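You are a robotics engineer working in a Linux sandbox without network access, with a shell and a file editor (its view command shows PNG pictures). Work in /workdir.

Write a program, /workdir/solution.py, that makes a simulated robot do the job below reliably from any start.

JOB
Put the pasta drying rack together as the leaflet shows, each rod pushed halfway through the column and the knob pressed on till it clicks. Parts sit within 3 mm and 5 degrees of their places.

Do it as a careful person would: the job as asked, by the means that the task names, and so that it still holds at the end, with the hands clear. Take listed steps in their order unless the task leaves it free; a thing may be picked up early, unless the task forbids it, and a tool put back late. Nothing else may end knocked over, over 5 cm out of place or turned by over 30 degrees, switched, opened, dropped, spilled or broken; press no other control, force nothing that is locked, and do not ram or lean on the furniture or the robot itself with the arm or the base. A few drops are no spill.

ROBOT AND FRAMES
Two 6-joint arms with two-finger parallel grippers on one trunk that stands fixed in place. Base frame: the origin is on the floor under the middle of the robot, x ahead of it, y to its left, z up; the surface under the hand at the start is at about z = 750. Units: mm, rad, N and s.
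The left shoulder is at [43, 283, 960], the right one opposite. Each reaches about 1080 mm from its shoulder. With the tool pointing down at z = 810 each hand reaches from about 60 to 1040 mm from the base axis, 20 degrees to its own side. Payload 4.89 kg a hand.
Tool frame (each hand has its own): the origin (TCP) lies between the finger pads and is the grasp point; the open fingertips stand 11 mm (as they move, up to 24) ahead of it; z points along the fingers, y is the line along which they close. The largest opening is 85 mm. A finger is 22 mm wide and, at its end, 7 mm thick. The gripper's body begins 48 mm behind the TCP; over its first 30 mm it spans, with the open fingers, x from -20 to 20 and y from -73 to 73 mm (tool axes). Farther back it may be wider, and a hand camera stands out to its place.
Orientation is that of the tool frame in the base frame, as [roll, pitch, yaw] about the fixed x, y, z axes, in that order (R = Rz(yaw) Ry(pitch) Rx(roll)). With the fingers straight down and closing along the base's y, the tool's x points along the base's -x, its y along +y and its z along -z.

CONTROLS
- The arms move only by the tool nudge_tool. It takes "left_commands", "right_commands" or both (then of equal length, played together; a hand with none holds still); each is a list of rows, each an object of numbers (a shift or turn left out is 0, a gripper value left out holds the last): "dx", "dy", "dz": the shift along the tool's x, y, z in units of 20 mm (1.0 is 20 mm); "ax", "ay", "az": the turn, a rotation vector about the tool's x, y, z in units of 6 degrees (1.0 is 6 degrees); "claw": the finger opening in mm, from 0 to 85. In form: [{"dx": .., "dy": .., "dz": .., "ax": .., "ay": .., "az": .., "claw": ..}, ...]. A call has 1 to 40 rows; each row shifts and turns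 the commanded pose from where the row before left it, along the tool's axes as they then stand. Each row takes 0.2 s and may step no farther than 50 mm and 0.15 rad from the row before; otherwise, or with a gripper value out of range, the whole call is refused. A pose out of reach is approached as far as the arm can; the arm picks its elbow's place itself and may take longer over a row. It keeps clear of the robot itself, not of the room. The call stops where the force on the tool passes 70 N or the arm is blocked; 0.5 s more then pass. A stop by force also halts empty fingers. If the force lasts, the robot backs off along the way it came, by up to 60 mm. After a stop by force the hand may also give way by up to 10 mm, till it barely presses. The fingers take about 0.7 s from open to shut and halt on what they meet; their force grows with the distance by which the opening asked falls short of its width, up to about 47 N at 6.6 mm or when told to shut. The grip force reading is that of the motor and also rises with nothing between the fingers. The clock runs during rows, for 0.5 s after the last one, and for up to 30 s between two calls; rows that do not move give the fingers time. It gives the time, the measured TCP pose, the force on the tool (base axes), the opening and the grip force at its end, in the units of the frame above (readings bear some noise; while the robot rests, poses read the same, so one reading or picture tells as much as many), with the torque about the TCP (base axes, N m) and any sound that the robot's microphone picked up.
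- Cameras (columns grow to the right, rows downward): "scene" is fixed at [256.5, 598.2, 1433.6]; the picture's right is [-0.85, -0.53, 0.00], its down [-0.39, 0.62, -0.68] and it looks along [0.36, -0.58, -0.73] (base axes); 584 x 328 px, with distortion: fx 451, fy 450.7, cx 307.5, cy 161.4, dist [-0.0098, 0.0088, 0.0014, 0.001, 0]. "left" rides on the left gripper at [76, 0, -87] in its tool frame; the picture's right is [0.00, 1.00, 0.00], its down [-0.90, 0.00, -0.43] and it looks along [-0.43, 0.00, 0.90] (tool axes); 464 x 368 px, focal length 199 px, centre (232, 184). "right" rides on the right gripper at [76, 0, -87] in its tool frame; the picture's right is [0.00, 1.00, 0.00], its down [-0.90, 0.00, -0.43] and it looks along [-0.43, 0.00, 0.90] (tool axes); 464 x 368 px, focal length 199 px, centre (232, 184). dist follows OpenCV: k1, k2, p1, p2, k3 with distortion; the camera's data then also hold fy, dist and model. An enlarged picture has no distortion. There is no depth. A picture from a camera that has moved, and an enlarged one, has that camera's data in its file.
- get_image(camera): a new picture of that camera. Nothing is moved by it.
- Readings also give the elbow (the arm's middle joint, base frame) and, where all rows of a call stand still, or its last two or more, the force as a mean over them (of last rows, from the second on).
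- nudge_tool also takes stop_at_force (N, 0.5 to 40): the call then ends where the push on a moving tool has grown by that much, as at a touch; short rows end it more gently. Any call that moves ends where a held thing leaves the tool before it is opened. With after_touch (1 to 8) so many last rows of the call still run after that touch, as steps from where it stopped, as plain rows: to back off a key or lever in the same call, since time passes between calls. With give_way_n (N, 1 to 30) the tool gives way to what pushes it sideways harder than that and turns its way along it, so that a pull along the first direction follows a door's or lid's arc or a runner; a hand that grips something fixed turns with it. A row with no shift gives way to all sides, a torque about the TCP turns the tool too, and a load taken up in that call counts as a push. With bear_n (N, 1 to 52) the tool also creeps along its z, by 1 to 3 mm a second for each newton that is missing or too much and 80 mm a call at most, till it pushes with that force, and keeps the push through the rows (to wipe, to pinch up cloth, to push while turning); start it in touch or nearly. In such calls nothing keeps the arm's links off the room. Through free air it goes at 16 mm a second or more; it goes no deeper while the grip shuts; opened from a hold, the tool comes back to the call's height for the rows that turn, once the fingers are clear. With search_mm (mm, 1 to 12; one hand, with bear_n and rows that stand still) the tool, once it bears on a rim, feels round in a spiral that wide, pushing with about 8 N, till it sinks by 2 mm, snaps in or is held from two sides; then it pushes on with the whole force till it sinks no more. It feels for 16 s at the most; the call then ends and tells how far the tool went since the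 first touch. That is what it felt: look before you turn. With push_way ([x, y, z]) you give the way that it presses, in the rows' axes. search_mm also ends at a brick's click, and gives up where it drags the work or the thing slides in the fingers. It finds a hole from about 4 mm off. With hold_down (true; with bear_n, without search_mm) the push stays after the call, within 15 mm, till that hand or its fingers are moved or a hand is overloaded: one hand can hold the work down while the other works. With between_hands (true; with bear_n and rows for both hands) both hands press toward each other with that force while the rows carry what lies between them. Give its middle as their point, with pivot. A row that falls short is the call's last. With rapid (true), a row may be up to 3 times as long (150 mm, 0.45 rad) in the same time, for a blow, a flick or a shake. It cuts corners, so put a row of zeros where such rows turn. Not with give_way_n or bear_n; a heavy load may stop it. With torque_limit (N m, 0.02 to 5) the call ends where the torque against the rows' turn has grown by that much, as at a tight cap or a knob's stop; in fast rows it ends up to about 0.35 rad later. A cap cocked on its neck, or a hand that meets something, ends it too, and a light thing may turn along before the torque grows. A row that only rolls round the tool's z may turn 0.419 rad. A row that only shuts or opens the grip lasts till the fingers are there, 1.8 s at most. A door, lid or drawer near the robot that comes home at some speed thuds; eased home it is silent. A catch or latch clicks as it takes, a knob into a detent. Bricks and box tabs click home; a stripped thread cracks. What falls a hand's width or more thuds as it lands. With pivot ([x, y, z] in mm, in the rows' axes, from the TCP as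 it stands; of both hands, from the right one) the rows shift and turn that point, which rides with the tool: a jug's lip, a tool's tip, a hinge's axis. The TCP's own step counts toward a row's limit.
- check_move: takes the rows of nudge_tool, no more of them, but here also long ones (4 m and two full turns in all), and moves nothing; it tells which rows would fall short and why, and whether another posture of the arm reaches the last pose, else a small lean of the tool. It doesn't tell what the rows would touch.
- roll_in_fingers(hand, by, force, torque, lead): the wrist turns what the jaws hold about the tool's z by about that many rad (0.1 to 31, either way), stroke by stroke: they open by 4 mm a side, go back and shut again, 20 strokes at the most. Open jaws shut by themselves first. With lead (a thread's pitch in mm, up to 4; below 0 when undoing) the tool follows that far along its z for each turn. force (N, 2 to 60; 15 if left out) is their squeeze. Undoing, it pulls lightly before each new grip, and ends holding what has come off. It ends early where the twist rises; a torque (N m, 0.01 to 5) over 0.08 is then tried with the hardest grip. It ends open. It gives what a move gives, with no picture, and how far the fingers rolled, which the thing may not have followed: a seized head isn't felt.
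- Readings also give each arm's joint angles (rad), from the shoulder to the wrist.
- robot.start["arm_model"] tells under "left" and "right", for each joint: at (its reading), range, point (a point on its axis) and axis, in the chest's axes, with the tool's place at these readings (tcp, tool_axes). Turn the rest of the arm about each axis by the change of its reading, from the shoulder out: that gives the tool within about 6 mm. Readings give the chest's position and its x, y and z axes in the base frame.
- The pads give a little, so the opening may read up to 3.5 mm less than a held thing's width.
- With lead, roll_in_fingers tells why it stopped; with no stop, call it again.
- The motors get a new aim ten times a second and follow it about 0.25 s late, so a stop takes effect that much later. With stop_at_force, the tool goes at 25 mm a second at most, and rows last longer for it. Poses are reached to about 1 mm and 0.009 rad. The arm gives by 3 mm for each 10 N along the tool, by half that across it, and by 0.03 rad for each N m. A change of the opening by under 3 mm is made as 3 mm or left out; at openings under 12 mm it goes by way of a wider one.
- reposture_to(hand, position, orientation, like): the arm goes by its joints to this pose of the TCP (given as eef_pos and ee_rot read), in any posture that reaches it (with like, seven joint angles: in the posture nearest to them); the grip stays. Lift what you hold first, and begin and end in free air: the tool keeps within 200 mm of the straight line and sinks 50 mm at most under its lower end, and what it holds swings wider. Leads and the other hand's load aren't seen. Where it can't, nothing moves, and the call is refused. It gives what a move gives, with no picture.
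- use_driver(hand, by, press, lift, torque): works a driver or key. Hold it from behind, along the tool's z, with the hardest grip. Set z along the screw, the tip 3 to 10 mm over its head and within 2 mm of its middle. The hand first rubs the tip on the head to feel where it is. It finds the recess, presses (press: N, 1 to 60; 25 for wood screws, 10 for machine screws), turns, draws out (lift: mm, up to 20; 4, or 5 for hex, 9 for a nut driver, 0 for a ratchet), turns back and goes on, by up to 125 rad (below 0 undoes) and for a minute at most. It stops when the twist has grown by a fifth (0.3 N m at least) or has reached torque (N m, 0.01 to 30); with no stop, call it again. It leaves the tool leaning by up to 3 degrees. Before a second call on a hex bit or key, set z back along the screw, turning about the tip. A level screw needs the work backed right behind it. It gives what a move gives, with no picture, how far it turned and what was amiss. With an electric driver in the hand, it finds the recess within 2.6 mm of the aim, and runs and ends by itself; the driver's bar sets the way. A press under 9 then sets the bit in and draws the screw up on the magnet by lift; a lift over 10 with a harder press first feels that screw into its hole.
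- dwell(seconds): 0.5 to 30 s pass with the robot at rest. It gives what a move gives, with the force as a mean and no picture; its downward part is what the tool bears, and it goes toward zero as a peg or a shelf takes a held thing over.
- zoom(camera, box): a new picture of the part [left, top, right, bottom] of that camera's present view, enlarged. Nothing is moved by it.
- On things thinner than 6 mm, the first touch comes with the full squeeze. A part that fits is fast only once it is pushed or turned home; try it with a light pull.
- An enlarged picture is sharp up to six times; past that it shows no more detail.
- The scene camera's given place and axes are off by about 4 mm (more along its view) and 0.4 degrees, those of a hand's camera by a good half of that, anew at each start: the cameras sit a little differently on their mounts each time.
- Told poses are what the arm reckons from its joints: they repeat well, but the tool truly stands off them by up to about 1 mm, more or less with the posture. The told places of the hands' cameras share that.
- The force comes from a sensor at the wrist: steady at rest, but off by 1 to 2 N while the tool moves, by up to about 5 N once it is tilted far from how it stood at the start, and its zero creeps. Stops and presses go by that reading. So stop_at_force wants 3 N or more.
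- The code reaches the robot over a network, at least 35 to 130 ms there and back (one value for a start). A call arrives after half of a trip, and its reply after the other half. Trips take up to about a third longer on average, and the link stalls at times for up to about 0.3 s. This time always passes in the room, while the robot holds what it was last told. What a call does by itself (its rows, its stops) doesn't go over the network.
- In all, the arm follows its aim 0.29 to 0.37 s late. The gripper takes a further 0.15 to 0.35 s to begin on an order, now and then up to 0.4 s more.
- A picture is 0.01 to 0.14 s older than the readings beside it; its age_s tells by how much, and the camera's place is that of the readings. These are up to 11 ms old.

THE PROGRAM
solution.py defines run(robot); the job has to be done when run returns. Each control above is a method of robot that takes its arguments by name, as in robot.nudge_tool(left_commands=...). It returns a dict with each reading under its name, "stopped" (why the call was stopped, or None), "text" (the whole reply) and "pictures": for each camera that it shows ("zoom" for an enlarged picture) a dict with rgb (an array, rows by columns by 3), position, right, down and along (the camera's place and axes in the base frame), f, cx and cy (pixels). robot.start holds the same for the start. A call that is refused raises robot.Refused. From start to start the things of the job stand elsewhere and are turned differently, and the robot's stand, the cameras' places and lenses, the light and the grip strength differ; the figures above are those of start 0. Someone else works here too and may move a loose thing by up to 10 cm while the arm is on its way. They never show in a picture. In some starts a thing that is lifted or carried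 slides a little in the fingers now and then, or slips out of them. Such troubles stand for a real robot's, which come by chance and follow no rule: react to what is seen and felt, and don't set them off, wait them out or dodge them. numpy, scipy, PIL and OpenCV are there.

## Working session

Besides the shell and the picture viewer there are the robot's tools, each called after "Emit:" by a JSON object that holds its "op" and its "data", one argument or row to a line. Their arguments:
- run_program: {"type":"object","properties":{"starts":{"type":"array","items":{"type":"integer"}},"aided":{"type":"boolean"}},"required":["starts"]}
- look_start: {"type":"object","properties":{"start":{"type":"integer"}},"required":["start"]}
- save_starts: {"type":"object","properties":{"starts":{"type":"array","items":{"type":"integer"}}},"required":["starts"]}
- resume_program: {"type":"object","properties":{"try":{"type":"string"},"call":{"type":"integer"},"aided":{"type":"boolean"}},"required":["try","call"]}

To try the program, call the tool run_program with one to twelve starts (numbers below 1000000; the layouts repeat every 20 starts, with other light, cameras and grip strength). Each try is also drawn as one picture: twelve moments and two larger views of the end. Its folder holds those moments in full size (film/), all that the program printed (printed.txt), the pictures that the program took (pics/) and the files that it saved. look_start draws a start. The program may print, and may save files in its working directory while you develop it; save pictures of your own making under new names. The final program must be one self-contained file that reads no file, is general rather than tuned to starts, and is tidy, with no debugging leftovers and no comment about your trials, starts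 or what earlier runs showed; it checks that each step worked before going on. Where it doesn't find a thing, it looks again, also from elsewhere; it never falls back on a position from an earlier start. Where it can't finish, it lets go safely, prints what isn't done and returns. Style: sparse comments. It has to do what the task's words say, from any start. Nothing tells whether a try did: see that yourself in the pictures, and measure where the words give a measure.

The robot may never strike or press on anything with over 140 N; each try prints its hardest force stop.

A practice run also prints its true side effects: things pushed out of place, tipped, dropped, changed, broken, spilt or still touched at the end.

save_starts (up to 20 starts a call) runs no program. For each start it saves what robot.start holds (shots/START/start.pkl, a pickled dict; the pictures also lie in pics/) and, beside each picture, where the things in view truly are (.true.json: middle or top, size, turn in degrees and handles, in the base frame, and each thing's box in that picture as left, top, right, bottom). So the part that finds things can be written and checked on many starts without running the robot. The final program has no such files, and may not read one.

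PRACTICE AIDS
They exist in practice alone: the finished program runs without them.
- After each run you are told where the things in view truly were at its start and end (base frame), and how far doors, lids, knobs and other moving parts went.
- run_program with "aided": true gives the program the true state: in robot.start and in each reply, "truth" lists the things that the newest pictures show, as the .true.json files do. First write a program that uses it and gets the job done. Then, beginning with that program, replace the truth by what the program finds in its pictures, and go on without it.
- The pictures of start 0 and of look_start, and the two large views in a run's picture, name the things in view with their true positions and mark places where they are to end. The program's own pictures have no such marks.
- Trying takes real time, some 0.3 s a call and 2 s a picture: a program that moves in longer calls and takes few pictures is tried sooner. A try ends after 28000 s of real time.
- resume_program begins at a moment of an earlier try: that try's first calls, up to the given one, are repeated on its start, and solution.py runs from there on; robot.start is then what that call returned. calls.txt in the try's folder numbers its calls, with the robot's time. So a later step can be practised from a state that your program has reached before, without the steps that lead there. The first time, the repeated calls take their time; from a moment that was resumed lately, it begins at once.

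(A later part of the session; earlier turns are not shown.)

```bash
cd /workdir/dev && cat m4_hand.py dbg.py
```

```text
# ---------------------------------------------------------------- hands

class Part:
    """A kind of part: its outline, its width in the fingers, its bulk as balls and how it looks from above."""

    def __init__(self, name, outline, width, balls, bar=None):
        self.name, self.outline, self.width, self.balls, self.bar = name, outline, width, balls, bar

    def at(self, pose):
        return Balls(pose(self.balls[:, :3]), self.balls[:, 3])


ROD_REST, COLUMN_REST = TABLE + 25, TABLE + 33
FOOT = Part("foot", foot_outline, 170, None, (TABLE + FOOT_THICK, 170, 170))
COLUMN = Part("column", column_outline, 34, beads(-3 * Z, 252 * Z, 17, 24), (COLUMN_REST, 275, 34))
ROD = Part("rod", rod_outline, 10, beads(-145 * Z, 145 * Z, 5, 42), (ROD_REST, 300, 10))
KNOB = Part("knob", knob_outline, 32, beads(-3 * Z, 0 * Z, 16, 2))
CLUTTER = Box(Pose([800, 0, TABLE]), [600, 900, 50])
MARGIN, APPROACH = 18.0, 60.0


class Hand:
    def __init__(self, cell, name):
        self.cell, self.name, self.arm = cell, name, Arm(name, cell.reading)
        self.aim = self.haven = self.pose
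        self.plain, self.mount = cell.reading["pictures"][name], MOUNT
        self.other = self.part = self.held = self.source = self.pinch = None

    def read(self, key):
        return np.array(self.cell.reading[f"{self.name}_{key}"], float)

    @property
    def pose(self):
        return Pose(self.read("eef_pos"), Rotation.from_euler("xyz", self.read("ee_rot")).as_matrix())

    @property
    def opening(self):
        return float(np.clip(self.read("grip_width"), 0, 85))

    def shape(self, part=None, held=None):
        part, held = part or self.part, held or self.held
        if part is None:
            return gripper_balls(self.opening)
        return np.vstack([gripper_balls(part.width), np.c_[held(part.balls[:, :3]), part.balls[:, 3]]])

    def bulk(self, poses=None, shape=None):
        path = np.delete(self.read("joint angles"), 2) if poses is None else self.arm.solve_all(poses)
        return Balls(*self.arm.balls(path, self.shape() if shape is None else shape))

    def obstacles(self, skip=()):
        things = {**self.cell.things, "arm": self.other.bulk()}
        return [thing for name, thing in things.items() if not name.startswith(tuple(skip))]

    def gaps(self, path, shape, things):
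        """For each thing, and for the arm itself, the free room at each posture."""
        centres, radii = self.arm.balls(path, shape)
        gaps = [(thing.distance(centres) - 1.15 * radii).min(1) for thing in things]
        front = np.flatnonzero(shape[:, 2] > -140) - len(shape)
        own = norm(centres[:, front, None] - centres[:, None, :14], axis=-1) - radii[front, None] - radii[:14]
        return np.array(gaps + [own.min((1, 2))])

    def cost(self, poses, shape, things):
        path = self.arm.solve_all(poses)
        if path is None:
            return np.inf
        gaps = self.gaps(path, shape, things).min(1)
        return np.inf if gaps.min() < 0 else 2 * self.arm.strain(path) + np.exp(-gaps / 12).sum()

    def detour(self, pose):
        q = self.arm.solve(pose)
        return np.inf if q is None else 0.1 * norm(q - np.delete(self.read("joint angles"), 2))

    def route(self, goal):
        ends = [self.arm.solve(self.aim), self.arm.solve(goal)]
        if ends[0] is None:
            ends[0] = np.delete(self.read("joint angles"), 2)
        if ends[1] is None:
            raise Trouble(f"the {self.name} arm cannot reach there")
        shape, things, random = self.shape(), self.obstacles() + [CLUTTER], self.cell.random
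        t = np.linspace(0, 1, 41)[:, None]
        blend = np.hstack([(1 - t) ** 3, 3 * t * (1 - t) ** 2, 3 * t * t * (1 - t), t ** 3])
        for boldness in np.minimum(np.arange(500) / 50, 1):
            vias = []
            for q in ends:
                via = self.arm.poses(q + random.normal(0, 0.3 * boldness, 6) * [0.5, 0.4, 0.5, 1, 1, 1])[0]
                lifted = self.arm.solve(via + random.uniform(0, 300) * np.sqrt(boldness) * Z)
                vias.append(q if lifted is None else q + (lifted - q) * random.uniform(1, 1 + boldness))
            path = blend @ np.array([ends[0], *vias, ends[1]])
            gaps = self.gaps(path, shape, things)
            gone = np.r_[0, np.cumsum(norm(np.diff(self.arm.forward(path)[0], axis=0), axis=1))]
            needed = np.minimum(gaps[:, :1] + 0.2 * gone, gaps[:, -1:] + 0.2 * (gone[-1] - gone)) - 2
            if (gaps > np.minimum(needed, MARGIN)).all() and self.arm.allows(path[1:]):
                return path
        raise Trouble(f"no free way for the {self.name} arm")

    def send(self, rows, **options):
        self.cell.reading = self.cell.robot.nudge_tool(**{f"{self.name}_commands": rows}, **options)
        self.cell.sounds += str(self.cell.reading.get("heard") or "")
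        return not self.cell.reading["stopped"]

    def play(self, poses, **options):
        poses = poses + poses[-1:] * 2
        for first in range(0, len(poses), 40):
            batch = poses[first:first + 40]
            if not self.send(as_rows(self.aim, batch), **options):
                passed = [pose for a, b in zip([self.aim] + batch, batch) for pose in [a] + line(a, b, 0.5, 0.005)]
                self.aim = min(passed, key=self.pose.apart)
                self.check_grip()
                return False
            self.aim = batch[-1]
        self.check_grip()
        return True

    def slide(self, goal, step=12.0, feel=None):
        """Straight move. With feel it ends at that force and tells whether it got through."""
        if feel:
            return self.play(line(self.aim, goal, min(step, 5.0), 0.04), stop_at_force=feel)
        if not self.play(line(self.aim, goal, step, 0.06)):
            raise Trouble(f"the {self.name} arm was stopped")
        return True

    def travel(self, goal):
        poses = self.arm.poses(self.route(goal))
        effort = [max(norm(b.p - a.p) / 36, norm(rotvec(b.R @ a.R.T)) / 0.12) for a, b in zip(poses, poses[1:])]
        effort = np.r_[0, np.cumsum(effort)] * (1.4 if self.part else 1)
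        count = int(effort[-1]) + 4
        pace = np.cumsum(np.minimum(np.minimum(np.arange(count) + 1, count - np.arange(count)), 4))
        marks = np.interp(pace[:-1] / pace[-1] * effort[-1], effort, np.arange(len(poses)))
        steps = [poses[int(m)].toward(poses[min(int(m) + 1, len(poses) - 1)], m % 1) for m in marks]
        arrived = self.play(steps + [goal])
        if self.pose.apart(self.aim) > 3:
            self.aim = self.pose
        self.haven = self.aim
        if not arrived or self.pose.apart(goal) > 25:
            raise Trouble(f"the {self.name} arm did not get through")

    def bring(self, point, target, along=None):
        """Shifts until that point of the tool reads as at the target, since the arm follows its aim only coarsely."""
        for _ in range(3):
            miss = target - self.pose(point)
            if along is not None:
                miss = (miss @ along) * along
            if norm(miss) < 0.7:
                return
            self.slide(self.aim + 0.8 * miss)

    def claw(self, opening):
        if opening:
            self.part = None
        if abs(opening - self.opening) > 3:
            self.send([{"claw": opening}, {}, {}])

    def release(self, part):
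        self.claw(part.width + 18)
        self.haven = self.aim.back(APPROACH)
        self.slide(self.haven)

    def check_grip(self):
        if self.part and not -4.5 < self.opening - self.part.width < 3:
            name, self.part = self.part.name, None
            self.cell.places[name] = self.pose.p
            raise Lost(f"the {name} is not in the fingers")

    def park(self):
        self.travel(Pose([480, -430 * self.arm.side, 1080], DOWN))

    def picture(self):
        self.plain = self.cell.robot.get_image(camera=self.name)["pictures"][self.name]
        return self.plain

    def view(self, picture):
        blockers = {name: part.at(self.cell.rack @ pose) for name, (part, pose) in self.cell.fitted.items()}
        blockers["arm"] = self.other.bulk(shape=gripper_balls(self.other.opening))
        return View(picture, self.pose, self.mount, self.opening, blockers)

    def look(self):
        return self.view(self.picture())

    def zoom(self, points, margin):
        view, points = self.view(self.plain), np.atleast_2d(points)
        uv = np.clip(view.project(points), 0, view.size)
        extent = np.ptp(uv, axis=0) + 2 * margin * view.scale(points.mean(0))
        half = view.size * np.clip((extent / view.size).max(), 1 / 6, 1) / 2
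        middle = np.clip((uv.min(0) + uv.max(0)) / 2, half, view.size - half)
        box = [int(round(edge)) for edge in np.r_[middle - half, middle + half]]
        return self.view(self.cell.robot.zoom(camera=self.name, box=box)["pictures"]["zoom"])

    def calibrate(self, pictures):
        views = [GripperView(picture, Pose(), MOUNT, 85) for picture in pictures]
        seen, _ = fit(views, gripper_outline, MOUNT, (5, 5, 9, 0.35, 0.35, 0.35), count=3000)
        self.mount = MOUNT @ seen.inv() @ MOUNT

    def peer(self, points, distance, slants=(0, 20, 35), bearings=circle(8), elsewhere=False):
        """Takes the camera to where it has the points in the clear part of its picture."""
        things, shape, options = self.obstacles() + [CLUTTER], gripper_balls(85), []
        screens = self.obstacles(skip=("table", "foot", "board", "fitted"))
        points = np.atleast_2d(points)
        for slant in rad(slants):
            for bearing in bearings if slant else [0]:
                way = slanted(slant, bearing)
                eye = points.mean(0) + distance * way
                sights = np.linspace(points, eye, 40)[5:]
                hidden = np.min([thing.distance(sights) for thing in screens], axis=(0, 1)) < 20
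                price = abs(slant - rad(slants[0])) + hidden.sum() + 2 * (elsewhere and norm(eye - self.pose(MOUNT.p)) < 120)
                for spin in circle(8):
                    R = frame(-way, heading(spin)) @ rot(Y * rad(10))
                    pose = Pose(eye - R @ MOUNT.p, R)
                    options.append((price + self.detour(pose) + self.cost([pose], shape, things), pose))
        self.travel(self.cell.cheapest(options, "to look from"))
        self.claw(85)


# ======== dev only ========
import pickle as _pk, sys as _sys, time as _time, traceback as _tb
from PIL import Image as _Im
np.set_printoptions(suppress=True, linewidth=200, precision=1)
_S = dict(n=0, call=0, ims=[], truth=None)
def _log(*a):
    with open('dbg.txt', 'a') as f: print(*a, file=f)
def _six(a, b):
    d = a.inv() @ b
    return np.r_[d.p, np.degrees(rotvec(d.R))]
def _where():
    f = _sys._getframe(2); o = []
    while f and len(o) < 3:
        n = f.f_code.co_name
        if n not in ('send', 'play', '<genexpr>', '<listcomp>', 'picture', 'f', 'fit_fitted', '_rod_offset'): o.append(n)
        f = f.f_back
    return '<'.join(o)
_fit = fit
def fit(views, outline, guess, reach, pivot=None, count=2000):
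    P, q = _fit(views, outline, guess, reach, pivot, count)
    _S['n'] += 1; pv = pivot or guess
    _log('  FIT %d %s %s q=%.2f' % (_S['n'], _where(), outline.__name__[:-8], q), 'd', _six(pv, P @ guess.inv() @ pv), 'at', P.p, 'z', P.z.round(3).tolist())
    for v in views:
        im = v.rgb.astype(np.uint8).copy()
        for u in v.project(P(v.visible(outline, P)[:, :3])): cv2.circle(im, (int(round(u[0])), int(round(u[1]))), 1, (0, 80, 255), -1)
        cv2.putText(im, '%d %s %.2f' % (_S['n'], _where()[:30], q), (3, 16), 0, .55, (255, 0, 255), 2)
        _S['ims'].append(im)
    _Im.fromarray(np.hstack(_S['ims'][-len(views):])).save('fit%03d.jpg' % _S['n'], quality=88); _S['ims'] = []
    pp = lambda p: None if p is None else (p.p, p.R)
    _S.setdefault('fits', []).append(dict(n=_S['n'], where=_where(), outline=outline.__name__, guess=pp(guess), reach=reach, pivot=pp(pivot), count=count, got=pp(P), q=q,
        views=[dict(id=v.pid, tool=pp(v.tool), camera=pp(v.camera), opening=v.opening, blockers=[(b.centres, b.radii) for b in v.blockers.values()]) for v in views]))
    return P, q
_sup = support
def support(views, outline, pose, shifts=None):
    if shifts is not None: return _sup(views, outline, pose, shifts)
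    q = _sup(views, outline, pose); _log('  SUP', _where(), outline.__name__[:-8], 'q=%.2f' % q); return q
_vi = View.__init__
def _view_init(self, picture, *a, **k):
    _vi(self, picture, *a, **k); self.pid = picture.get('pid')
View.__init__ = _view_init
def _trouble_init(self, *a):
    Exception.__init__(self, *a); _log('  TROUBLE', a, _where())
Trouble.__init__ = _trouble_init
class _Spy:
    def __init__(s, r):
        s.r = r; s.start = r.start; s.Refused = r.Refused; s.pics = {}
        for c, p in r.start['pictures'].items(): s.keep(p, '0' + c)
    def keep(s, p, pid):
        p['pid'] = pid; s.pics[pid] = dict(png=cv2.imencode('.png', p['rgb'])[1], f=p['f'], cx=p['cx'], cy=p['cy'])
    def __getattr__(s, name):
        def f(**k):
            _S['call'] += 1
            l = getattr(s.r, name)(**k)
            if name == 'nudge_tool':
                h = 'left' if 'left_commands' in k else 'right'; o = 'right' if h == 'left' else 'left'
                _log('%d t=%.0f %s %s n=%d' % (_S['call'], l['time'], h[0].upper(), _where(), len(k[h + '_commands'])), l[h + '_eef_pos'], 'F', l[h + '_ft_force'], 'w', l[h + '_grip_width'],
                      ('Fo %s' % l[o + '_ft_force']) if norm(l[o + '_ft_force']) > 4 else '', ('STOP ' + l['stopped'][:110]) if l['stopped'] else '', ('HEARD ' + str(l['heard'])) if l.get('heard') else '')
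            for p in (l.get('pictures') or {}).values(): s.keep(p, _S['call'])
            if l.get('truth') and name != 'nudge_tool':
                _S['truth'] = l['truth']; _log('    truth', [(t['name'][-4:], *map(int, t['centre']), int(t['yaw']), t['tilt']) for t in l['truth'] if 'board' not in t['name'] and 'leaf' not in t['name'] and not ('rod' in t['name'] and t['centre'][2] == 775)])
            return l
        return f
_ro = Job.rod_offset
def _rod_offset(self, k, hand):
    o = _ro(self, k, hand); t = _S['truth']; h = self.rack @ HOLES[k]; tr = ''
    if t:
        c = [x for x in t if x['name'] == 'rack column']; r = [x for x in t if x['name'] == 'drying rod' and abs(x['centre'][2] - h.p[2]) < 8]
        if c and r: tr = 'true %.1f' % ((np.array(r[0]['centre']) - c[0]['centre']) @ h.z)
    _log('  OFFSET', k + 1, o if o is None else round(o, 1), tr, _where()); return o
Job.rod_offset = _rod_offset
_run = run
def run(robot):
    spy = _Spy(robot); t = _time.process_time()
    try: _run(spy)
    except Exception as e: _log('CRASH', _tb.format_exc()); print('CRASH', repr(e))
    _log('cpu', round(_time.process_time() - t), 'calls', _S['call'], 'pics', len(spy.pics))
    _pk.dump(dict(pics=spy.pics, fits=_S.get('fits')), open('log.pkl', 'wb'))
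```

```bash
cd /workdir/dev && sed -n 1,360p m5_job.py
```

```text
# ---------------------------------------------------------------- finding the parts

def best(results):
    return max(results, key=lambda result: result[1])


class Cell:
    """The robot, and what is known of the things on the table."""

    def __init__(self, robot):
        self.robot, self.reading, self.sounds = robot, robot.start, ""
        self.random, self.doubt = np.random.default_rng(0), 0.0
        self.things = {"table": Box(Pose([850, 0, TABLE - 100]), [600, 900, 100]),
                       "trunk": Box(Pose([0, 0, 400]), [170, 560, 405]),
                       "mast": Box(Pose([-90, 0, 1200]), [50, 50, 500]),
                       "head": Box(Pose([-60, 0, 1600]), [100, 95, 200])}
        self.places, self.bare, self.table, self.leaflet, self.rack = {}, [], None, None, None
        self.left, self.right = Hand(self, "left"), Hand(self, "right")
        self.left.other, self.right.other = self.right, self.left
        self.fitted = {}

    def cheapest(self, options, purpose):
        options = [(price + self.doubt * self.random.random(), choice) for price, choice in options if price < np.inf]
        if not options:
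            raise Trouble(f"there is no room {purpose}")
        return min(options, key=lambda option: option[0])[1]

    def forget(self, prefix):
        self.things = {name: thing for name, thing in self.things.items() if not name.startswith(prefix)}

    def survey(self):
        views = []
        for hand in (self.left, self.right):
            shots = [(hand.plain, hand.pose)]
            eye = np.array([520, -230 * hand.arm.side, 1330]) + self.doubt * self.random.uniform(-80, 80, 3)
            for tilt in rad([3, 28]):
                R = rot(-tilt * Y) @ DOWN
                hand.travel(Pose(eye - R @ MOUNT.p, R))
                shots.append((hand.picture(), hand.pose))
            hand.calibrate([picture for picture, _ in shots])
            views += [View(picture, pose, hand.mount, 85) for picture, pose in shots[1:]]
        self.table, self.leaflet = table_outline(views), find_leaflet(views)
        if self.leaflet is None:
            raise Trouble("the leaflet's stand is not in sight")
        sheet = self.leaflet @ Pose(LEAFLET_SLOPE / 2, frame(LEAFLET_SLOPE, X))
        self.things["leaflet"] = Box(sheet, [6, LEAFLET_HALF + 6, norm(LEAFLET_SLOPE) / 2 + 3])
        self.things["leaflet base"] = Box(self.leaflet @ Pose(97 * X), [100, LEAFLET_HALF + 6, 4])
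        for part in (FOOT, COLUMN, ROD, KNOB):
            spots = [spot for view in views[::2] for spot in self.spot(part, view)]
            if spots:
                top = max(score for score, _ in spots) - (0.2 if part is ROD else 0)
                self.places[part.name] = np.median([pose.p for score, pose in spots if score >= top], axis=0)
        self.bare = np.vstack([bare_spots(view) for view in views])
        self.right.park()
        self.find_rack()

    def spot(self, part, view):
        """Rough poses of what looks like that part, as (score, pose), likeliest first."""
        ground = view.on_level(view.pixels(), TABLE + 25)
        usable = (view.sees(ground) & (depth_inside(self.table, ground) > -25)).astype(np.uint8)
        sheet = view.project(self.leaflet(leaflet_border(5).reshape(-1, 3)))
        usable = cv2.fillConvexPoly(usable, cv2.convexHull(np.clip(sheet, -9e3, 9e3).astype(np.int32)), 0) > 0
        if part is KNOB:
            return [(score, Pose(view.on_level(uv, TABLE + 22))) for score, uv in red_blobs(view, usable)]
        return [(score, Pose(middle, frame(way, Z))) for score, middle, way in find_bars(view, usable, *part.bar)]

    def locate(self, part, hand, study):
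        """Looks where the part was last, then all over the table. Gives what study makes of it."""
        last = self.places.get(part.name)
        grid = [np.array([x, y, TABLE]) for x in (480, 720) for y in (0, 280, -280, 560, -560)]
        agenda = [(place, 0) for place in (grid if last is None else [last] + sorted(grid, key=lambda g: norm(g - last)))]
        while agenda:
            place, followed = agenda.pop(0)
            place = np.r_[place[:2], TABLE + 25]
            looker = self.send_to_look(hand, place, 300 if part in (FOOT, KNOB) and not self.fitted else 420)
            if looker is None:
                continue
            view = looker.look()
            spots = self.spot(part, view)
            found = study(looker, view, [spot for spot in spots if norm(spot[1].p - place) < 170])
            if found:
                return found
            if followed < 2:
                agenda[:0] = [(pose.p, followed + 1) for _, pose in spots[:2 - followed] if norm(pose.p - place) > 40]
        raise Trouble(f"the {part.name} is nowhere to be seen")

    def send_to_look(self, hand, *where):
        for looker in (hand, hand.other):
            if not looker.part and not looker.pinch:
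                try:
                    looker.peer(*where)
                    return looker
                except Trouble:
                    pass
        return None

    def find_rack(self):
        self.place_rack(self.locate(FOOT, self.left, self.study_foot))

    def place_rack(self, rack):
        self.rack, self.places["foot"] = rack, rack.p
        self.things["foot"] = Box(rack.back(FOOT_THICK / 2), [FOOT_HALF, FOOT_HALF, FOOT_THICK / 2])
        self.forget("fitted")
        for name, (part, pose) in self.fitted.items():
            self.things[f"fitted {name}"] = part.at(rack @ pose)

    def note_fitted(self, name, part=None, pose=None):
        """Keeps track of what sits in the rack, in the rack's frame; without a part, of what does not after all."""
        self.fitted.pop(name, None)
        if part:
            self.fitted[name] = part, pose
        self.place_rack(self.rack)

    def inspect(self, name, points, bearings, judge):
        """Looks at a fitted part from the side, and again from elsewhere where judge makes nothing of it."""
        for again, slants in enumerate(((55, 45, 35), (35, 45, 25), (45, 60, 30))):
            self.right.peer(points, 330, slants, bearings, again > 0)
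            found = judge(self.right)
            if found is not None:
                return found
        self.places[self.fitted[name][0].name] = self.rack.p
        self.note_fitted(name)
        raise Trouble(f"the {name} is not in its place")

    def study_foot(self, hand, view, spots):
        for _, rough in spots[:2]:
            foot, quality = fit([view], foot_outline, Pose(rough.p, frame(Z, rough.z)), (25, 25, 0, 0, 0, 8))
            if quality < 0.6:
                continue
            turns = [foot.turned(Z * turn, foot.p) for turn in circle(4)]
            if self.fitted:
                return min(turns, key=self.rack.apart)
            close = hand.zoom(foot.p, 30)
            wood = np.median(close.tone, axis=(0, 1))
            cut = [np.mean(norm(sample(close.tone, close.project(turn(MORTISE_ENDS))) - wood, axis=2) > 35)
                   for turn in turns[:2]]
            if np.ptp(cut) > 0.25:
                return turns[int(np.argmax(cut))]
        return None

    def study_column(self, hand, view, spots):
        for _, rough in spots[:2]:
            close = hand.zoom(rough([[0, 0, -140], [0, 0, 140]]), 40)
            results = []
            for flip in (0, np.pi):
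                column = rough.turned(Z * flip, rough.p).back(125)
                column, _ = fit([close], shaft_outline, column, (20, 10, 25, 4, 0, 0), rough)
                rolls = [column @ Pose(R=rot(Z * roll)) for roll in circle(18) / 2]
                column, _ = best(search([close], column_outline, roll, (0, 0, 12, 0, 0, 5), count=80) for roll in rolls)
                results.append(fit([close], column_outline, column, (1, 1, 2, 0, 0, 6)))
            column, quality = best(results)
            if quality > 0.6:
                for _, knob in self.spot(KNOB, view)[:1]:
                    self.things["knob"], self.places["knob"] = Capsule(knob.p - 5 * Z, knob.p + 5 * Z, 17), knob.p
                return column, [close]
        return None

    def study_rod(self, hand, view, spots):
        for _, rough in sorted(spots, key=lambda spot: (-min(spot[0], 0.75), norm(spot[1].p - self.rack.p)))[:3]:
            close = hand.zoom(rough([[0, 0, -ROD_HALF], [0, 0, ROD_HALF]]), 25)
            rod, quality = fit([close], rod_outline, rough, (25, 8, 20, 2, 0, 0))
            if quality > 0.65:
                self.forget("rod")
                for i, (score, other) in enumerate(spots):
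                    if score > 0.7 and other is not rough:
                        self.things[f"rod {i}"] = ROD.at(other)
                return rod, [close]
        return None

    def study_knob(self, hand, view, spots):
        for _, rough in spots[:1]:
            views = [hand.zoom(rough.p, 30)]
            sight = unit(view.camera.p - rough.p)
            hand.peer(rough.p, 230, (45, 35), [b for b in circle(12) if between(slanted(rad(40), b), sight) > 0.5])
            views.append(hand.zoom(rough.p, 40))
            blobs = [red_blobs(close, True) for close in views]
            if not all(blobs):
                return None
            middle = crossing([close.camera.p for close in views], [v.rays(b[0][1]) for v, b in zip(views, blobs)])
            results = []
            for axis in [Z, -Z] + [slanted(KNOB_LYING, bearing) for bearing in circle(12)]:
                guess = Pose(middle + 2 * axis, frame(axis, X + 0.1 * Z))
                results.append(search(views, knob_outline, guess, (3, 3, 3, 0, 0, 15), Pose(middle), 300))
            knob, quality = fit(views, knob_outline, best(results)[0], (2, 2, 2, 0, 0, 10), Pose(middle))
            if quality > 0.45:
                return knob, views
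        return None


# ---------------------------------------------------------------- the job

ROD_GRIP, STAND_OFF, KNOB_BERTH = 60.0, ROD_HALF + COLUMN_RADIUS + 40, 205.0
ROD_LEAN = frame(slanted(rad(60), np.pi), -Z)


def knob_height(axis):
    return (KNOB_PROFILE @ [-axis[2], norm(axis[:2])]).max()


def grasp_at(point, R, width, room, depth):
    """Tool pose with that point between the pads, drawn back till the fingertips stay within the room below it."""
    corner = 11 * abs(R[2, 0]) + (width / 2 + 12) * abs(R[2, 1])
    return Pose(point, R).back(max(depth, fingertip(width) - (room - corner) / -R[2, 2]))


class Job(Cell):
    def take(self, hand, part, pose, views, choose_grasp, reach):
        for _ in range(3):
            self.places[part.name] = pose(part.balls[:, :3].mean(0))
            grasp = choose_grasp(pose)
            hand.claw(part.width + 18)
            hand.travel(grasp.back(APPROACH))
            near = hand.zoom(pose.p, 35) if part is KNOB else hand.look()
            pivot = Pose(grasp.p, frame(Z, np.cross(grasp.y, Z)))
            planned, pose = pose, fit(views + [near], part.outline, pose, reach, pivot)[0]
            if support([near], part.outline, pose) < 0.25:
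                raise Trouble(f"the {part.name} is not where it was")
            if pose.apart(planned) < 8:
                break
        else:
            raise Trouble(f"the {part.name} does not lie still")
        held = grasp.inv() @ planned
        grasp = pose @ held.inv()
        hand.slide(grasp.back(40))
        if not hand.slide(hand.aim + (grasp.p - hand.pose.p), feel=8) and norm(hand.pose.p - grasp.p) > 3:
            raise Trouble(f"the fingers met something beside the {part.name}")
        hand.claw(0)
        hand.part, hand.held, hand.source = part, hand.pose.inv() @ pose, pose
        hand.check_grip()
        hand.haven = hand.aim + 55 * Z
        hand.slide(hand.haven, 9)

    def set_down(self, hand, place):
        tool, part = place @ hand.held.inv(), hand.part
        self.places[part.name] = place(part.balls[:, :3].mean(0))
        hand.travel(tool + 55 * Z)
        hand.slide(tool + 18 * Z)
        hand.slide(tool + -1.5 * Z, 2.5, feel=4)
        hand.release(part)

    def firmness(self):
        return min(13 + 20 * self.doubt, 40)

    def measure_held(self, hand, views, reach):
        pose, quality = fit(views, hand.part.outline, hand.pose @ hand.held, reach, hand.pose.back(-12), 4000)
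        if quality < 0.25:
            raise Trouble(f"the {hand.part.name} has shifted in the fingers")
        hand.held = hand.pose.inv() @ pose
        return pose

    # -------- column

    def column_seats(self, held):
        hand, things = self.left, self.left.obstacles(skip=("arm", "foot", "table"))
        for turn in (0, np.pi):
            seat = self.rack.turned(Z * turn, self.rack.p)
            tool = seat @ held.inv()
            yield (hand.cost([tool + 60 * Z, tool], hand.shape(COLUMN, held), things)
                   + hand.cost([tool.back(APPROACH)], gripper_balls(60), things)), seat

    def column_grasp(self, column):
        if abs(column.p[2] - COLUMN_REST) < 4 and "board" not in self.things:
            board = Pose([*column.p[:2], TABLE], frame(Z, column.z))
            self.things["board"] = Box(board @ Pose([125, 16, 0]), [160, 75, 8])
            self.things["board peg"] = Box(board @ Pose([62, 57, 0]), [5, 5, 18])
            for along in (35, 125):
                self.things[f"board cradle {along}"] = Box(board @ Pose(along * X), [6, 28, 25])
        hand, things, options = self.left, self.left.obstacles(), []
        for along, lean, roll, room in product((90, 75, 102, 62), rad([30, 42, 18]), rad([0, 15, -15, 30, -30]), (22, 15)):
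            R = rot(column.z * roll) @ frame(column.z, Z) @ frame(-np.cos(lean) * X - np.sin(lean) * Z, -Z)
            grasp = grasp_at(column(along * Z), R, COLUMN.width, room, 5)
            depth = grasp.inv()(column(along * Z))[2]
            price = hand.cost([grasp.back(APPROACH), grasp], gripper_balls(COLUMN.width + 18), things)
            if price < np.inf and depth < 16:
                price += abs(along - 90) / 60 + abs(lean - rad(30)) + abs(roll) + depth / 10
                options.append((price + min(price for price, _ in self.column_seats(grasp.inv() @ column)), grasp))
        return self.cheapest(options, "to grasp the column")

    def insert_column(self):
        hand, helper = self.left, self.right
        if hand.part is None:
            column, views = self.locate(COLUMN, hand, self.study_column)
            self.take(hand, COLUMN, column, views, self.column_grasp, (6, 6, 10, 1, 6, 1.5))
        seat = self.cheapest(self.column_seats(hand.held), "to stand the column up")
        hand.travel((seat + 55 * Z) @ hand.held.inv())
        across = azimuth(hand.pose.y) + rad([0, 25, -25, 45, -45, 180, 155, 205, 135, 225])
        helper.peer(seat(90 * Z), 300, (60, 50, 40), across)
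        views = [helper.look(), hand.look()]
        column = self.measure_held(hand, views, (15, 1.5, 15, 3, 10, 3))
        for view in views:
            view.blockers["held"] = COLUMN.at(column)
        foot, quality = fit(views, foot_outline, seat, (6, 6, 0, 0, 0, 3))
        if quality < 0.25:
            raise Trouble("the foot is not where it was")
        seat = seat.toward(foot, 0.5 if foot.apart(seat) < 4.5 else 1)
        self.place_rack(seat)
        hand.slide((seat + (TENON + 5) * Z) @ hand.held.inv())
        with suppress(Lost):
            for shift in [0 * Z] + [2.5 * heading(bearing) for bearing in circle(6)]:
                hand.bring(hand.held(-TENON * Z), seat.p + 5 * Z + shift)
                above = hand.aim
                hand.slide(above + -(TENON + 18) * Z, 2.5, feel=self.firmness())
                if hand.pose(hand.held.p)[2] < seat.p[2] + 3:
                    break
                hand.slide(above)
            else:
                raise Trouble("the column does not go into the foot")
        self.note_fitted("column", COLUMN, Pose())
        hand.release(COLUMN)

    def stand_column(self):
        def seated(hand):
            view = hand.zoom([self.rack.p, self.rack(COLUMN_TOP * Z)], 30)
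            column, quality = fit([view.without("column")], column_outline, self.rack, (3, 3, 6, 2, 2, 2))
            return column if quality > 0.45 and abs(column.p[2] - self.rack.p[2]) < 3 else None

        if "column" not in self.fitted:
            self.insert_column()
        column = self.inspect("column", self.rack([20 * Z, 240 * Z]), circle(12), seated)
        self.place_rack(Pose(self.rack.p, frame(Z, column.x)))
        self.right.park()

    # -------- rods

    def rod_grasp(self, rod):
        hand, things, options = self.right, self.right.obstacles(), []
        racked = abs(rod.p[2] - ROD_REST) < 4 and abs(rod.z[2]) < 0.03
        for behind, side, roll in product((ROD_GRIP, ROD_GRIP + 20), (1, -1), rad([0, 10, -10, 20, -20] if racked else [0])):
            way = side * rod.z
            R = rot(way * roll) @ frame(way, Z) @ ROD_LEAN
            grasp = grasp_at(rod.p - behind * way, R, ROD.width, 15 if racked else 4, 12)
            poses = [grasp.back(APPROACH), grasp.back(0 if racked else 3), grasp + 55 * Z]
            price = behind / 50 + 2 * abs(roll) + hand.detour(grasp)
            options.append((price + hand.cost(poses, gripper_balls(ROD.width + 18), things), grasp))
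        return self.cheapest(options, "to grasp the rod")

    def with_pinch(self, pushes, k):
        """Picks one of the pushes, given as (price, choice, tool poses), and a pinch of the column that keeps clear of it."""
        holder = self.left
        pushes = [(price, choice, self.right.bulk(poses, gripper_balls(ROD.width + 18)))
                  for price, choice, poses in sorted(pushes, key=lambda push: push[0])[:14] if price < np.inf]
        things = holder.obstacles(skip=("arm", "fitted column", "fitted knob")) + [ROD.at(self.rack @ HOLES[k])]
        pinches, options = [holder.pinch] if holder.pinch else [], []
        for slant, bearing, side in product(rad([35, 20, 50]), circle(18), (1, -1)):
            R = frame(-slanted(slant, bearing), side * heading(bearing))
            pinches.append(Pose((COLUMN_TOP - 6) * Z - R @ [3 * side, 0, fingertip(COLUMN.width) - 5], R))
        for pinch in pinches:
            tool = self.rack @ pinch
            price = holder.cost([tool.back(APPROACH), tool], gripper_balls(50), things)
            if price < np.inf:
                price += 0.6 * (pinch is not holder.pinch) + 0.5 * (pinch.x[2] > 0) + abs(between(pinch.z, -Z) - rad(35))
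                bulk = holder.bulk([tool], gripper_balls(COLUMN.width))
                for push_price, choice, swept in pushes:
                    gap = (swept.distance(bulk.centres) - 1.3 * bulk.radii).min()
                    if gap > 5:
                        options.append((price + push_price + 2 * np.exp(-gap / 15), (choice, pinch)))
        choice, pinch = self.cheapest(options, "to push the rod in")
        if pinch is not holder.pinch:
```

```bash
cd /workdir/dev && sed -n 361,700p m5_job.py; cat sm.py show.sh fits.py rp.py ed.py build.sh
```

```text
            self.steady(pinch)
        return choice

    def steady(self, pinch):
        """Pinches the column's top: it has play in the foot, and a rod would wedge if it tipped."""
        holder = self.left
        self.unsteady()
        holder.claw(50)
        holder.travel((self.rack @ pinch).back(APPROACH))
        column, quality = fit([holder.look().without("column")], column_outline, self.rack, (8, 8, 1, 0, 0, 1))
        if quality < 0.25:
            raise Trouble("the column is not where it was")
        if norm(column.p - self.rack.p) > 2.5:
            self.place_rack(self.rack + (column.p - self.rack.p) * [1, 1, 0])
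        tool = column @ pinch
        holder.slide(tool.back(28))
        if not holder.slide(holder.aim + (tool.p - holder.pose.p), feel=8):
            raise Trouble("the fingers met the column's top")
        holder.pinch = pinch
        holder.claw(0)
        if abs(holder.opening - COLUMN.width) > 4:
            raise Trouble("the column's top is not in the fingers")

    def unsteady(self):
        if self.left.pinch:
            self.left.pinch = None
            self.left.claw(50)
            self.left.slide(self.left.haven)

    def fetch_rod(self):
        hand = self.right
        while hand.part is None:
            rod, views = self.locate(ROD, hand, self.study_rod)
            self.take(hand, ROD, rod, views, self.rod_grasp, (6, 6, 12, 0, 8, 1.5))
            way = hand.held.z * -np.sign(hand.held.z[0])
            hand.held = Pose(hand.held.p, frame(way, -Z))
            hand.source = Pose(hand.source.p, hand.pose.R @ hand.held.R)

    def rod_pushes(self, k):
        hand, things = self.right, self.right.obstacles(skip=("arm", "fitted column"))
        for flip, roll in product((0, np.pi), rad([0, 15, -15, 30, -30, 45, -45])):
            hole = HOLES[k] @ Pose(R=rot(X * flip) @ rot(Z * roll))
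            poses = [(self.rack @ hole).back(d) @ hand.held.inv() for d in (STAND_OFF + 5, 140, 70, 0)]
            leaving = [poses[-1], poses[-1].back(APPROACH)]
            price = hand.cost(poses, hand.shape(), things) + hand.cost(leaving, gripper_balls(ROD.width + 18), things)
            yield price + abs(roll), hole, poses + leaving[1:]

    def insert_rod(self, k):
        hand = self.right
        self.fetch_rod()
        hole = self.with_pinch(self.rod_pushes(k), k)
        for _ in range(3):
            start = (self.rack @ hole).back(STAND_OFF)
            hand.travel(start @ hand.held.inv())
            wide = hand.look()
            rod = self.measure_held(hand, [wide], (15, 1, 12, 0.5, 12, 0.5))
            if norm(rod(ROD_HALF * Z) - start(ROD_HALF * Z)) < 10:
                break
        close = hand.zoom([rod(ROD_HALF * Z), (self.rack @ hole).p], 25)
        rod = self.measure_held(hand, [wide, close], (2, 1, 2, 0.5, 1.5, 0.5))
        close.blockers["held"] = ROD.at(rod)
        pivot = Pose((self.rack @ hole).p, frame(start.z, Z))
        column, quality = fit([close.without("column")], column_outline, self.rack, (2, 5, 2, 1.5, 0, 0), pivot)
        if quality < 0.25:
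            raise Trouble("the hole is not where it should be")
        seat, tip = column @ hole, hand.held(ROD_HALF * Z)
        entry = seat.back(ROD_HALF + COLUMN_RADIUS + 6)
        hand.slide(entry @ hand.held.inv())
        hand.bring(tip, entry(ROD_HALF * Z))
        with suppress(Lost):
            through = all(hand.slide(hand.aim + (seat.p - hand.pose(hand.held(ahead * Z))), feel=self.firmness())
                          for ahead in (125, 60, 0))
            if through:
                hand.bring(hand.held.p, seat.p, seat.z)
            elif hand.slide(hand.haven, feel=25):
                raise Trouble("the rod does not slide through")
        offset = (self.rack @ HOLES[k]).inv()(hand.pose(hand.held.p))[2]
        self.note_fitted(f"rod {k + 1}", ROD, HOLES[k].back(-offset))
        hand.release(ROD)

    def rod_offset(self, k, hand):
        """How far the rod's middle lies from the column's, along the hole; None where it is not seen there."""
        name = f"rod {k + 1}"
        place = self.fitted[name][1]
        for margin in (70, 150):
            view = hand.zoom(self.rack([HOLES[k].p, place.p]), margin)
            column, quality = fit([view.without("column")], column_outline, self.rack, (5, 5, 3, 1, 1, 1), self.rack @ Pose(HOLES[k].p))
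            hole = column @ HOLES[k]
            rod, rod_quality = fit([view.without(name)], rod_sides, column @ place, (2, 1, 0, 2.5, 2.5, 0), hole)
            middle = find_rings(view.without(name), rod)
            if min(quality, rod_quality) > 0.35 and middle is not None:
                return (crossing([view.camera.p, hole.p], [unit(middle - view.camera.p), hole.z]) - hole.p) @ hole.z
        return None

    def centre_rod(self, k):
        name, hole = f"rod {k + 1}", self.rack @ HOLES[k]
        rings, across = hole([-ROD_RINGS * Z, ROD_RINGS * Z]), azimuth(hole.z) + rad([70, 90, 110, 250, 270, 290])
        for tolerance in (1.5, 1.5, 1.8, 2.0, 2.3):
            offset = self.inspect(name, rings, across, partial(self.rod_offset, k))
            self.note_fitted(name, ROD, HOLES[k].back(-offset))
            if abs(offset) < tolerance:
                return
            self.shift_rod(k, offset)
        raise Trouble(f"{name} does not stay halfway")

    def rod_shifts(self, k, offset):
        hand, things = self.right, self.right.obstacles(skip=("arm", f"fitted rod {k + 1}"))
        for along, lean, side, roll in product((120, 90, -90, -120), (0, 0.5), (1, -1), rad([0, 25, -25, 50, -50])):
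            R = rot(Z * roll) @ frame(-np.cos(lean) * X - np.sign(along) * np.sin(lean) * Z, side * Z)
            grip = HOLES[k] @ Pose((along + offset) * Z, R).back(12)
            grasp = self.rack @ grip
            done = grasp + -offset * (self.rack @ HOLES[k]).z
            poses = [grasp.back(APPROACH), grasp, done, done.back(APPROACH)]
            if (along + offset) * np.sign(along) > 50:
                price = hand.cost(poses, gripper_balls(ROD.width + 18), things) + hand.detour(grasp)
                yield price + abs(roll) - abs(along) / 200, grip, poses

    def shift_rod(self, k, offset):
        hand, name = self.right, f"rod {k + 1}"
        grip = self.with_pinch(self.rod_shifts(k, offset), k)
        grasp, planned = self.rack @ grip, self.rack @ self.fitted[name][1]
        hand.claw(ROD.width + 18)
        hand.travel(grasp.back(APPROACH))
        rod, quality = fit([hand.look().without(name)], rod_sides, planned, (2, 5, 0, 2, 1, 0))
        if quality > 0.3:
            grasp = rod @ planned.inv() @ grasp
        hand.slide(grasp.back(30))
        if not hand.slide(hand.aim + (grasp.p - hand.pose.p), feel=4):
            raise Trouble("the fingers met a rod")
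        hand.claw(0)
        target = hand.pose.p - offset * planned.z
        if hand.slide(hand.aim + -offset * planned.z, feel=self.firmness() + 5):
            hand.bring(0 * Z, target, planned.z)
        self.note_fitted(name, ROD, HOLES[k].back((target - hand.pose.p) @ planned.z))
        hand.release(ROD)

    def thread_rod(self, k):
        if f"rod {k + 1}" not in self.fitted:
            self.insert_rod(k)
        self.centre_rod(k)

    def check_rods(self):
        middle = self.rack(HOLES[3].p)
        self.right.peer(middle, 360, (0, 15, 30))
        view = self.right.zoom(middle, ROD_HALF + 35)
        view.blockers.clear()
        rack, _ = fit([view], spokes_outline, self.rack, (6, 6, 6, 1.5, 1.5, 3), Pose(middle))
        for k, hole in enumerate(HOLES):
            rod, quality = fit([view], rod_outline, rack @ hole, (0.5, 1, 2.5, 1.5, 0.5, 0))
            if quality < 0.3 or abs((rod.p - rack(hole.p)) @ rod.z) > 2.2:
                self.thread_rod(k)

    # -------- knob

    def knob_grasps(self, knob, leans):
        hand, things = self.left, self.left.obstacles(skip=("knob",))
        for turn, lean, depth in product(circle(16), rad(leans), (9, 16)):
            R = frame(-Z, heading(azimuth(knob.z) + turn)) @ rot(Y * lean)
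            grasp = grasp_at(knob.p, R, KNOB.width, knob_height(knob.z) - 2, depth)
            price = hand.cost([grasp.back(APPROACH), grasp + Z, grasp + 55 * Z], gripper_balls(KNOB.width + 18), things)
            yield price + hand.detour(grasp) + 4 * abs(grasp.y @ knob.z) + depth / 10, grasp

    def knob_rests(self, held):
        """Where on the bare table the knob can be left, upright or else on its side."""
        hand, things = self.left, self.left.obstacles(skip=("knob",))
        room = np.min([thing.distance(self.bare) for thing in hand.obstacles(skip=("knob", "table"))], axis=0)
        spots = self.bare[(room > 70) & (norm(self.bare - self.rack.p, axis=1) > KNOB_BERTH + 30)]
        spots = spots[np.argsort(norm(spots - self.places["knob"], axis=1) - 0.5 * spots[:, 1])][:12:4]
        leans = wrap(np.arctan2(held.z[0], -held.z[2]) - np.array([0, KNOB_LYING, -KNOB_LYING, np.pi]))
        for lean, spot, bearing in product(leans, spots, circle(8)):
            if abs(lean) < rad(68):
                R = frame(-Z, heading(bearing)) @ rot(Y * lean) @ held.R
                rest = Pose(spot + knob_height(R[:, 2]) * Z, R)
                tool = rest @ held.inv()
                price = hand.cost([tool + 55 * Z, tool + Z, tool.back(APPROACH)], gripper_balls(KNOB.width + 16), things)
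                yield price + 5 * between(rest.z, Z) + lean ** 2 + hand.detour(tool), rest

    def turning_grasp(self, knob):
        wanted = 0 if knob.z[2] > 0.7 else rad(40) if knob.z[2] > -0.7 else rad(50)
        grasps = [(price + 3 * abs(between(grasp.z, -Z) - wanted), grasp)
                  for price, grasp in self.knob_grasps(knob, np.arange(-60, 61, 10))]
        return self.cheapest([(price + min([p for p, _ in self.knob_rests(grasp.inv() @ knob)], default=np.inf), grasp)
                              for price, grasp in sorted(grasps, key=lambda option: option[0])[:20] if price < np.inf],
                             "to turn the knob over")

    def ready_knob(self):
        """Gets the knob upright, by way of its side if need be, and clear of where the rods will stand out."""
        hand = self.left
        for _ in range(6):
            if hand.part is None:
                knob, views = self.locate(KNOB, hand, self.study_knob)
                self.things["knob"], self.places["knob"] = KNOB.at(knob), knob.p
                if knob.z[2] > 0.9 and norm(knob.p - self.rack.p) > KNOB_BERTH:
                    return knob, views
                self.take(hand, KNOB, knob, views, self.turning_grasp, (5, 5, 4, 0, 0, 6))
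                self.forget("knob")
            self.measure_held(hand, [hand.zoom(hand.pose(hand.held.p), 32)], (6, 1, 8, 3, 15, 3))
            self.set_down(hand, self.cheapest(self.knob_rests(hand.held), "to set the knob down"))
        raise Trouble("the knob does not stay upright")

    def knob_seats(self, held):
        things = self.left.obstacles(skip=("fitted column", "knob"))
        for turn in circle(16):
            seat = self.rack @ Pose(KNOB_SEAT.p, rot(Z * turn))
            tool = seat @ held.inv()
            yield self.left.cost([tool + 40 * Z, tool], gripper_balls(46), things) + self.left.detour(tool), seat

    def knob_grasp(self, knob):
        grasps = self.knob_grasps(knob, [0, 15, -15, 30, -30, 45, -45])
        return self.cheapest([(price + 2 * between(grasp.z, -Z), grasp) for price, grasp in grasps], "to grasp the knob")

    def press_home(self):
        hand, touch = self.left, self.left.aim
        for _ in range(8):
            if "snap" in self.sounds or hand.read("ft_force")[2] > 52:
                break
            hand.slide(hand.aim + -3 * Z, 1.5)
        hand.slide(touch, 4)

    def mount_knob(self):
        hand = self.left
        self.unsteady()
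        self.right.park()
        if hand.part is None:
            self.take(hand, KNOB, *self.ready_knob(), self.knob_grasp, (5, 5, 4, 0, 0, 6))
            self.forget("knob")
        seat = self.cheapest(self.knob_seats(hand.held), "to put the knob on")
        tool = seat @ hand.held.inv()
        hand.travel(tool + (30 * Z - 20 * tool.x))
        close = hand.zoom([seat.p - KNOB_BASE * Z, hand.pose(hand.held.p)], 28)
        knob = self.measure_held(hand, [close], (6, 1, 8, 3, 12, 3))
        close.blockers["held"] = KNOB.at(knob)
        column, quality = fit([close.without("column")], column_outline, self.rack, (6, 6, 1, 0, 0, 0))
        if quality < 0.25:
            raise Trouble("the column is not where it was")
        seat = seat + (column.p - self.rack.p)
        hand.slide((seat + (PEG + 5) * Z) @ hand.held.inv())
        hand.bring(hand.held(-KNOB_BASE * Z), seat.p + (PEG + 5 - KNOB_BASE) * Z)
        self.sounds = ""
        with suppress(Lost):
            hand.slide(hand.aim + -(PEG + 10) * Z, 1.5, feel=5)
            if hand.pose(hand.held.p)[2] > seat.p[2] + 5:
                raise Trouble("the knob does not go over the peg")
            self.press_home()
        self.note_fitted("knob", KNOB, KNOB_SEAT)
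        hand.release(KNOB)

    def push_knob(self):
        """Presses the loose knob down with the tips of the shut fingers."""
        hand = self.left
        held = Pose((fingertip(0) + KNOB_PROFILE[-1, 0]) * Z, DOWN)
        tool = self.cheapest(self.knob_seats(held), "to press the knob") @ held.inv()
        hand.claw(50)
        hand.travel(tool + 30 * Z)
        seat = self.rack @ KNOB_SEAT
        knob, quality = fit([hand.zoom(seat.p, 30).without("knob")], knob_outline, seat, (8, 8, 1, 0, 0, 0))
        if quality < 0.4:
            raise Trouble("the knob is not where it was")
        hand.claw(0)
        hand.slide(tool + (knob.p - seat.p + 8 * Z))
        hand.slide(hand.aim + -12 * Z, 1.5, feel=5)
        self.press_home()
        hand.slide(hand.haven)

    def fit_knob(self):
        def seated(hand):
            seat = self.rack @ KNOB_SEAT
            knob, quality = fit([hand.zoom(seat.p, 40).without("knob")], knob_outline, seat, (8, 8, 3, 5, 5, 0))
            return knob if quality > 0.4 else None

        if "knob" not in self.fitted:
            self.mount_knob()
        self.left.park()
        self.inspect("knob", self.rack(KNOB_SEAT.p), circle(12), seated)
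        if "snap" not in self.sounds:
            self.right.park()
            self.push_knob()
            self.left.park()
        if "snap" not in self.sounds:
            raise Trouble("the knob has not clicked")

    # -------- setbacks

    def back_out(self):
        for hand in (self.right, self.left):
            if hand.pinch:
                self.unsteady()
            if hand.aim.apart(hand.haven) > 3:
                if hand.part is None:
                    hand.claw(min(hand.opening + 20, 85))
                if not hand.slide(hand.haven, feel=25) and hand.part:
                    hand.claw(hand.part.width + 16)
                    hand.slide(hand.aim.back(APPROACH), feel=25)
                hand.haven = hand.aim

    def put_back(self):
        for hand in (self.right, self.left):
            if hand.part is KNOB:
                self.set_down(hand, self.cheapest(self.knob_rests(hand.held), "to set the knob down"))
            elif hand.part:
                self.set_down(hand, hand.source)

    def attempt(self, step):
        for failures in range(6):
            self.doubt = 0.3 * failures
            try:
                if failures:
                    self.back_out()
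                if failures and failures % 2 == 0:
                    self.put_back()
                    if self.rack:
                        self.right.park()
                        self.find_rack()
                step()
                return None
            except (Trouble, self.robot.Refused) as trouble:
                reason = trouble
        return reason

    def withdraw(self):
        for action in (self.back_out, self.put_back, self.back_out, self.left.park, self.right.park):
            with suppress(Trouble, self.robot.Refused):
                action()


def run(robot):
    job = Job(robot)
    steps = [("finding the parts", job.survey), ("the column", job.stand_column), ("readying the knob", job.ready_knob),
             *((f"rod {k + 1}", partial(job.thread_rod, k)) for k in range(6)),
             ("the knob", job.fit_knob), ("the last check of the rods", job.check_rods)]
    for i, (_, step) in enumerate(steps):
        reason = job.attempt(step)
        if reason:
            print(f"Not done: {', '.join(name for name, _ in steps[i:])} ({reason}).")
            break
    job.withdraw()
"""summary of runs: sm.py 015"""
import sys,glob,re,collections
Q=collections.defaultdict(list)
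for d in sorted(glob.glob('/workdir/runs/'+sys.argv[1]+'*'),key=lambda d:int(d.split('start')[1])):
    try: L=open(d+'/dbg.txt').read().split('\n')
    except OSError: continue
    off=' '.join('%s:%s'%tuple(l.split()[1:3]) for l in L if 'OFFSET' in l)
    print(d[14:],off,'| coltries',sum('slide<insert_column' in l and 'STOP' in l for l in L),'|',open(d+'/printed.txt').read().strip()[:200])
    call=0
    for l in L:
        if l[:1].isdigit(): call=l.split()[0]
        m=re.match(r'  (FIT \d+|SUP) (\S+) (\S*) q=(\S+)',l)
        if m: Q[m[1][:3]+' '+'<'.join(m[2].split('<')[:2 if m[2].startswith(('measure_held','seated')) else 1])+' '+m[3]].append((float(m[4]),d.split('start')[1]+':'+m[1][4:]))
        if 'TROUBLE' in l: print('    ',call,l.strip()[:130])
        if 'HEARD' in l and 'snap' not in l: print('    ',l[:60],l[l.index('HEARD'):])
if len(sys.argv)>2:
    for k,v in Q.items(): v.sort();print('%-46s n=%d med %.2f low'%(k,len(v),v[len(v)//2][0]),' '.join('%.2f(%s)'%x for x in v[:3]))
#!/bin/bash
grep -h -v truth /workdir/runs/$1/dbg.txt | grep -E "${2:-FIT|OFFSET|SUP|STOP|TROUBLE|HEARD|Fo |Error|line|cpu}" | sed -e 's/<run//g' -e 's/the force on the tool changed.*li/feel/' -e 's/  */ /g' | cut -c1-${3:-150}
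import sys,glob
from PIL import Image
# fits.py run n n n ... [run n n ...] -> tiles
T=[]
for a in sys.argv[1:]:
    if '_' in a: d=sorted(glob.glob('/workdir/runs/'+a+'*'))[0];continue
    r=a.split('-')
    for n in range(int(r[0]),int(r[-1])+1):
        im=Image.open(d+'/fit%03d.jpg'%n);T+=[im.crop((x,0,x+464,368)) for x in range(0,im.width,464)]
c=min(4,len(T));W=Image.new('RGB',(464*c,368*((len(T)+c-1)//c)))
for k,t in enumerate(T): W.paste(t,(k%c*464,k//c*368))
W.save('/workdir/pics/m.png')
from mock import *
import glob,re,ast
def load(run):
    return pickle.load(open(sorted(glob.glob('/workdir/runs/'+run))[0]+'/log.pkl','rb'))
def views_of(L,f):
    o=[]
    for v in f['views']:
        p=L['pics'][v['id']];pic=dict(rgb=cv2.imdecode(p['png'],1),f=p['f'],cx=p['cx'],cy=p['cy'])
        T=Pose(*v['tool']);o.append(View(pic,T,T.inv()@Pose(*v['camera']),v['opening'],{i:Balls(*b) for i,b in enumerate(v['blockers'])}))
    return o
def truth_before(run,n):
    t=None
    for l in open(sorted(glob.glob('/workdir/runs/'+run))[0]+'/dbg.txt'):
        if l.strip().startswith('truth'): t=ast.literal_eval(l.strip()[6:])
        if l.strip().startswith('FIT %d '%n): return t
def ed(f,*pairs):
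    s=open('/workdir/dev/'+f).read()
    for a,b in zip(pairs[::2],pairs[1::2]):
        if isinstance(a,tuple):
            i=s.index(a[0]);j=s.index(a[1],i) if a[1] else len(s);s=s[:i]+b+s[j:]
        else:
            assert s.count(a)==1,(s.count(a),a);s=s.replace(a,b)
    open('/workdir/dev/'+f,'w').write(s)
#!/bin/bash
# build.sh [final]
cd /workdir/dev
cat m0_head.py m1_parts.py m2_arm.py m3_vision.py m4_hand.py m5_job.py > core.py
if [ "$1" = final ]; then cp core.py ../solution.py; else cat core.py dbg.py > ../solution.py; fi
python3 -m py_compile ../solution.py && wc -l ../solution.py
```

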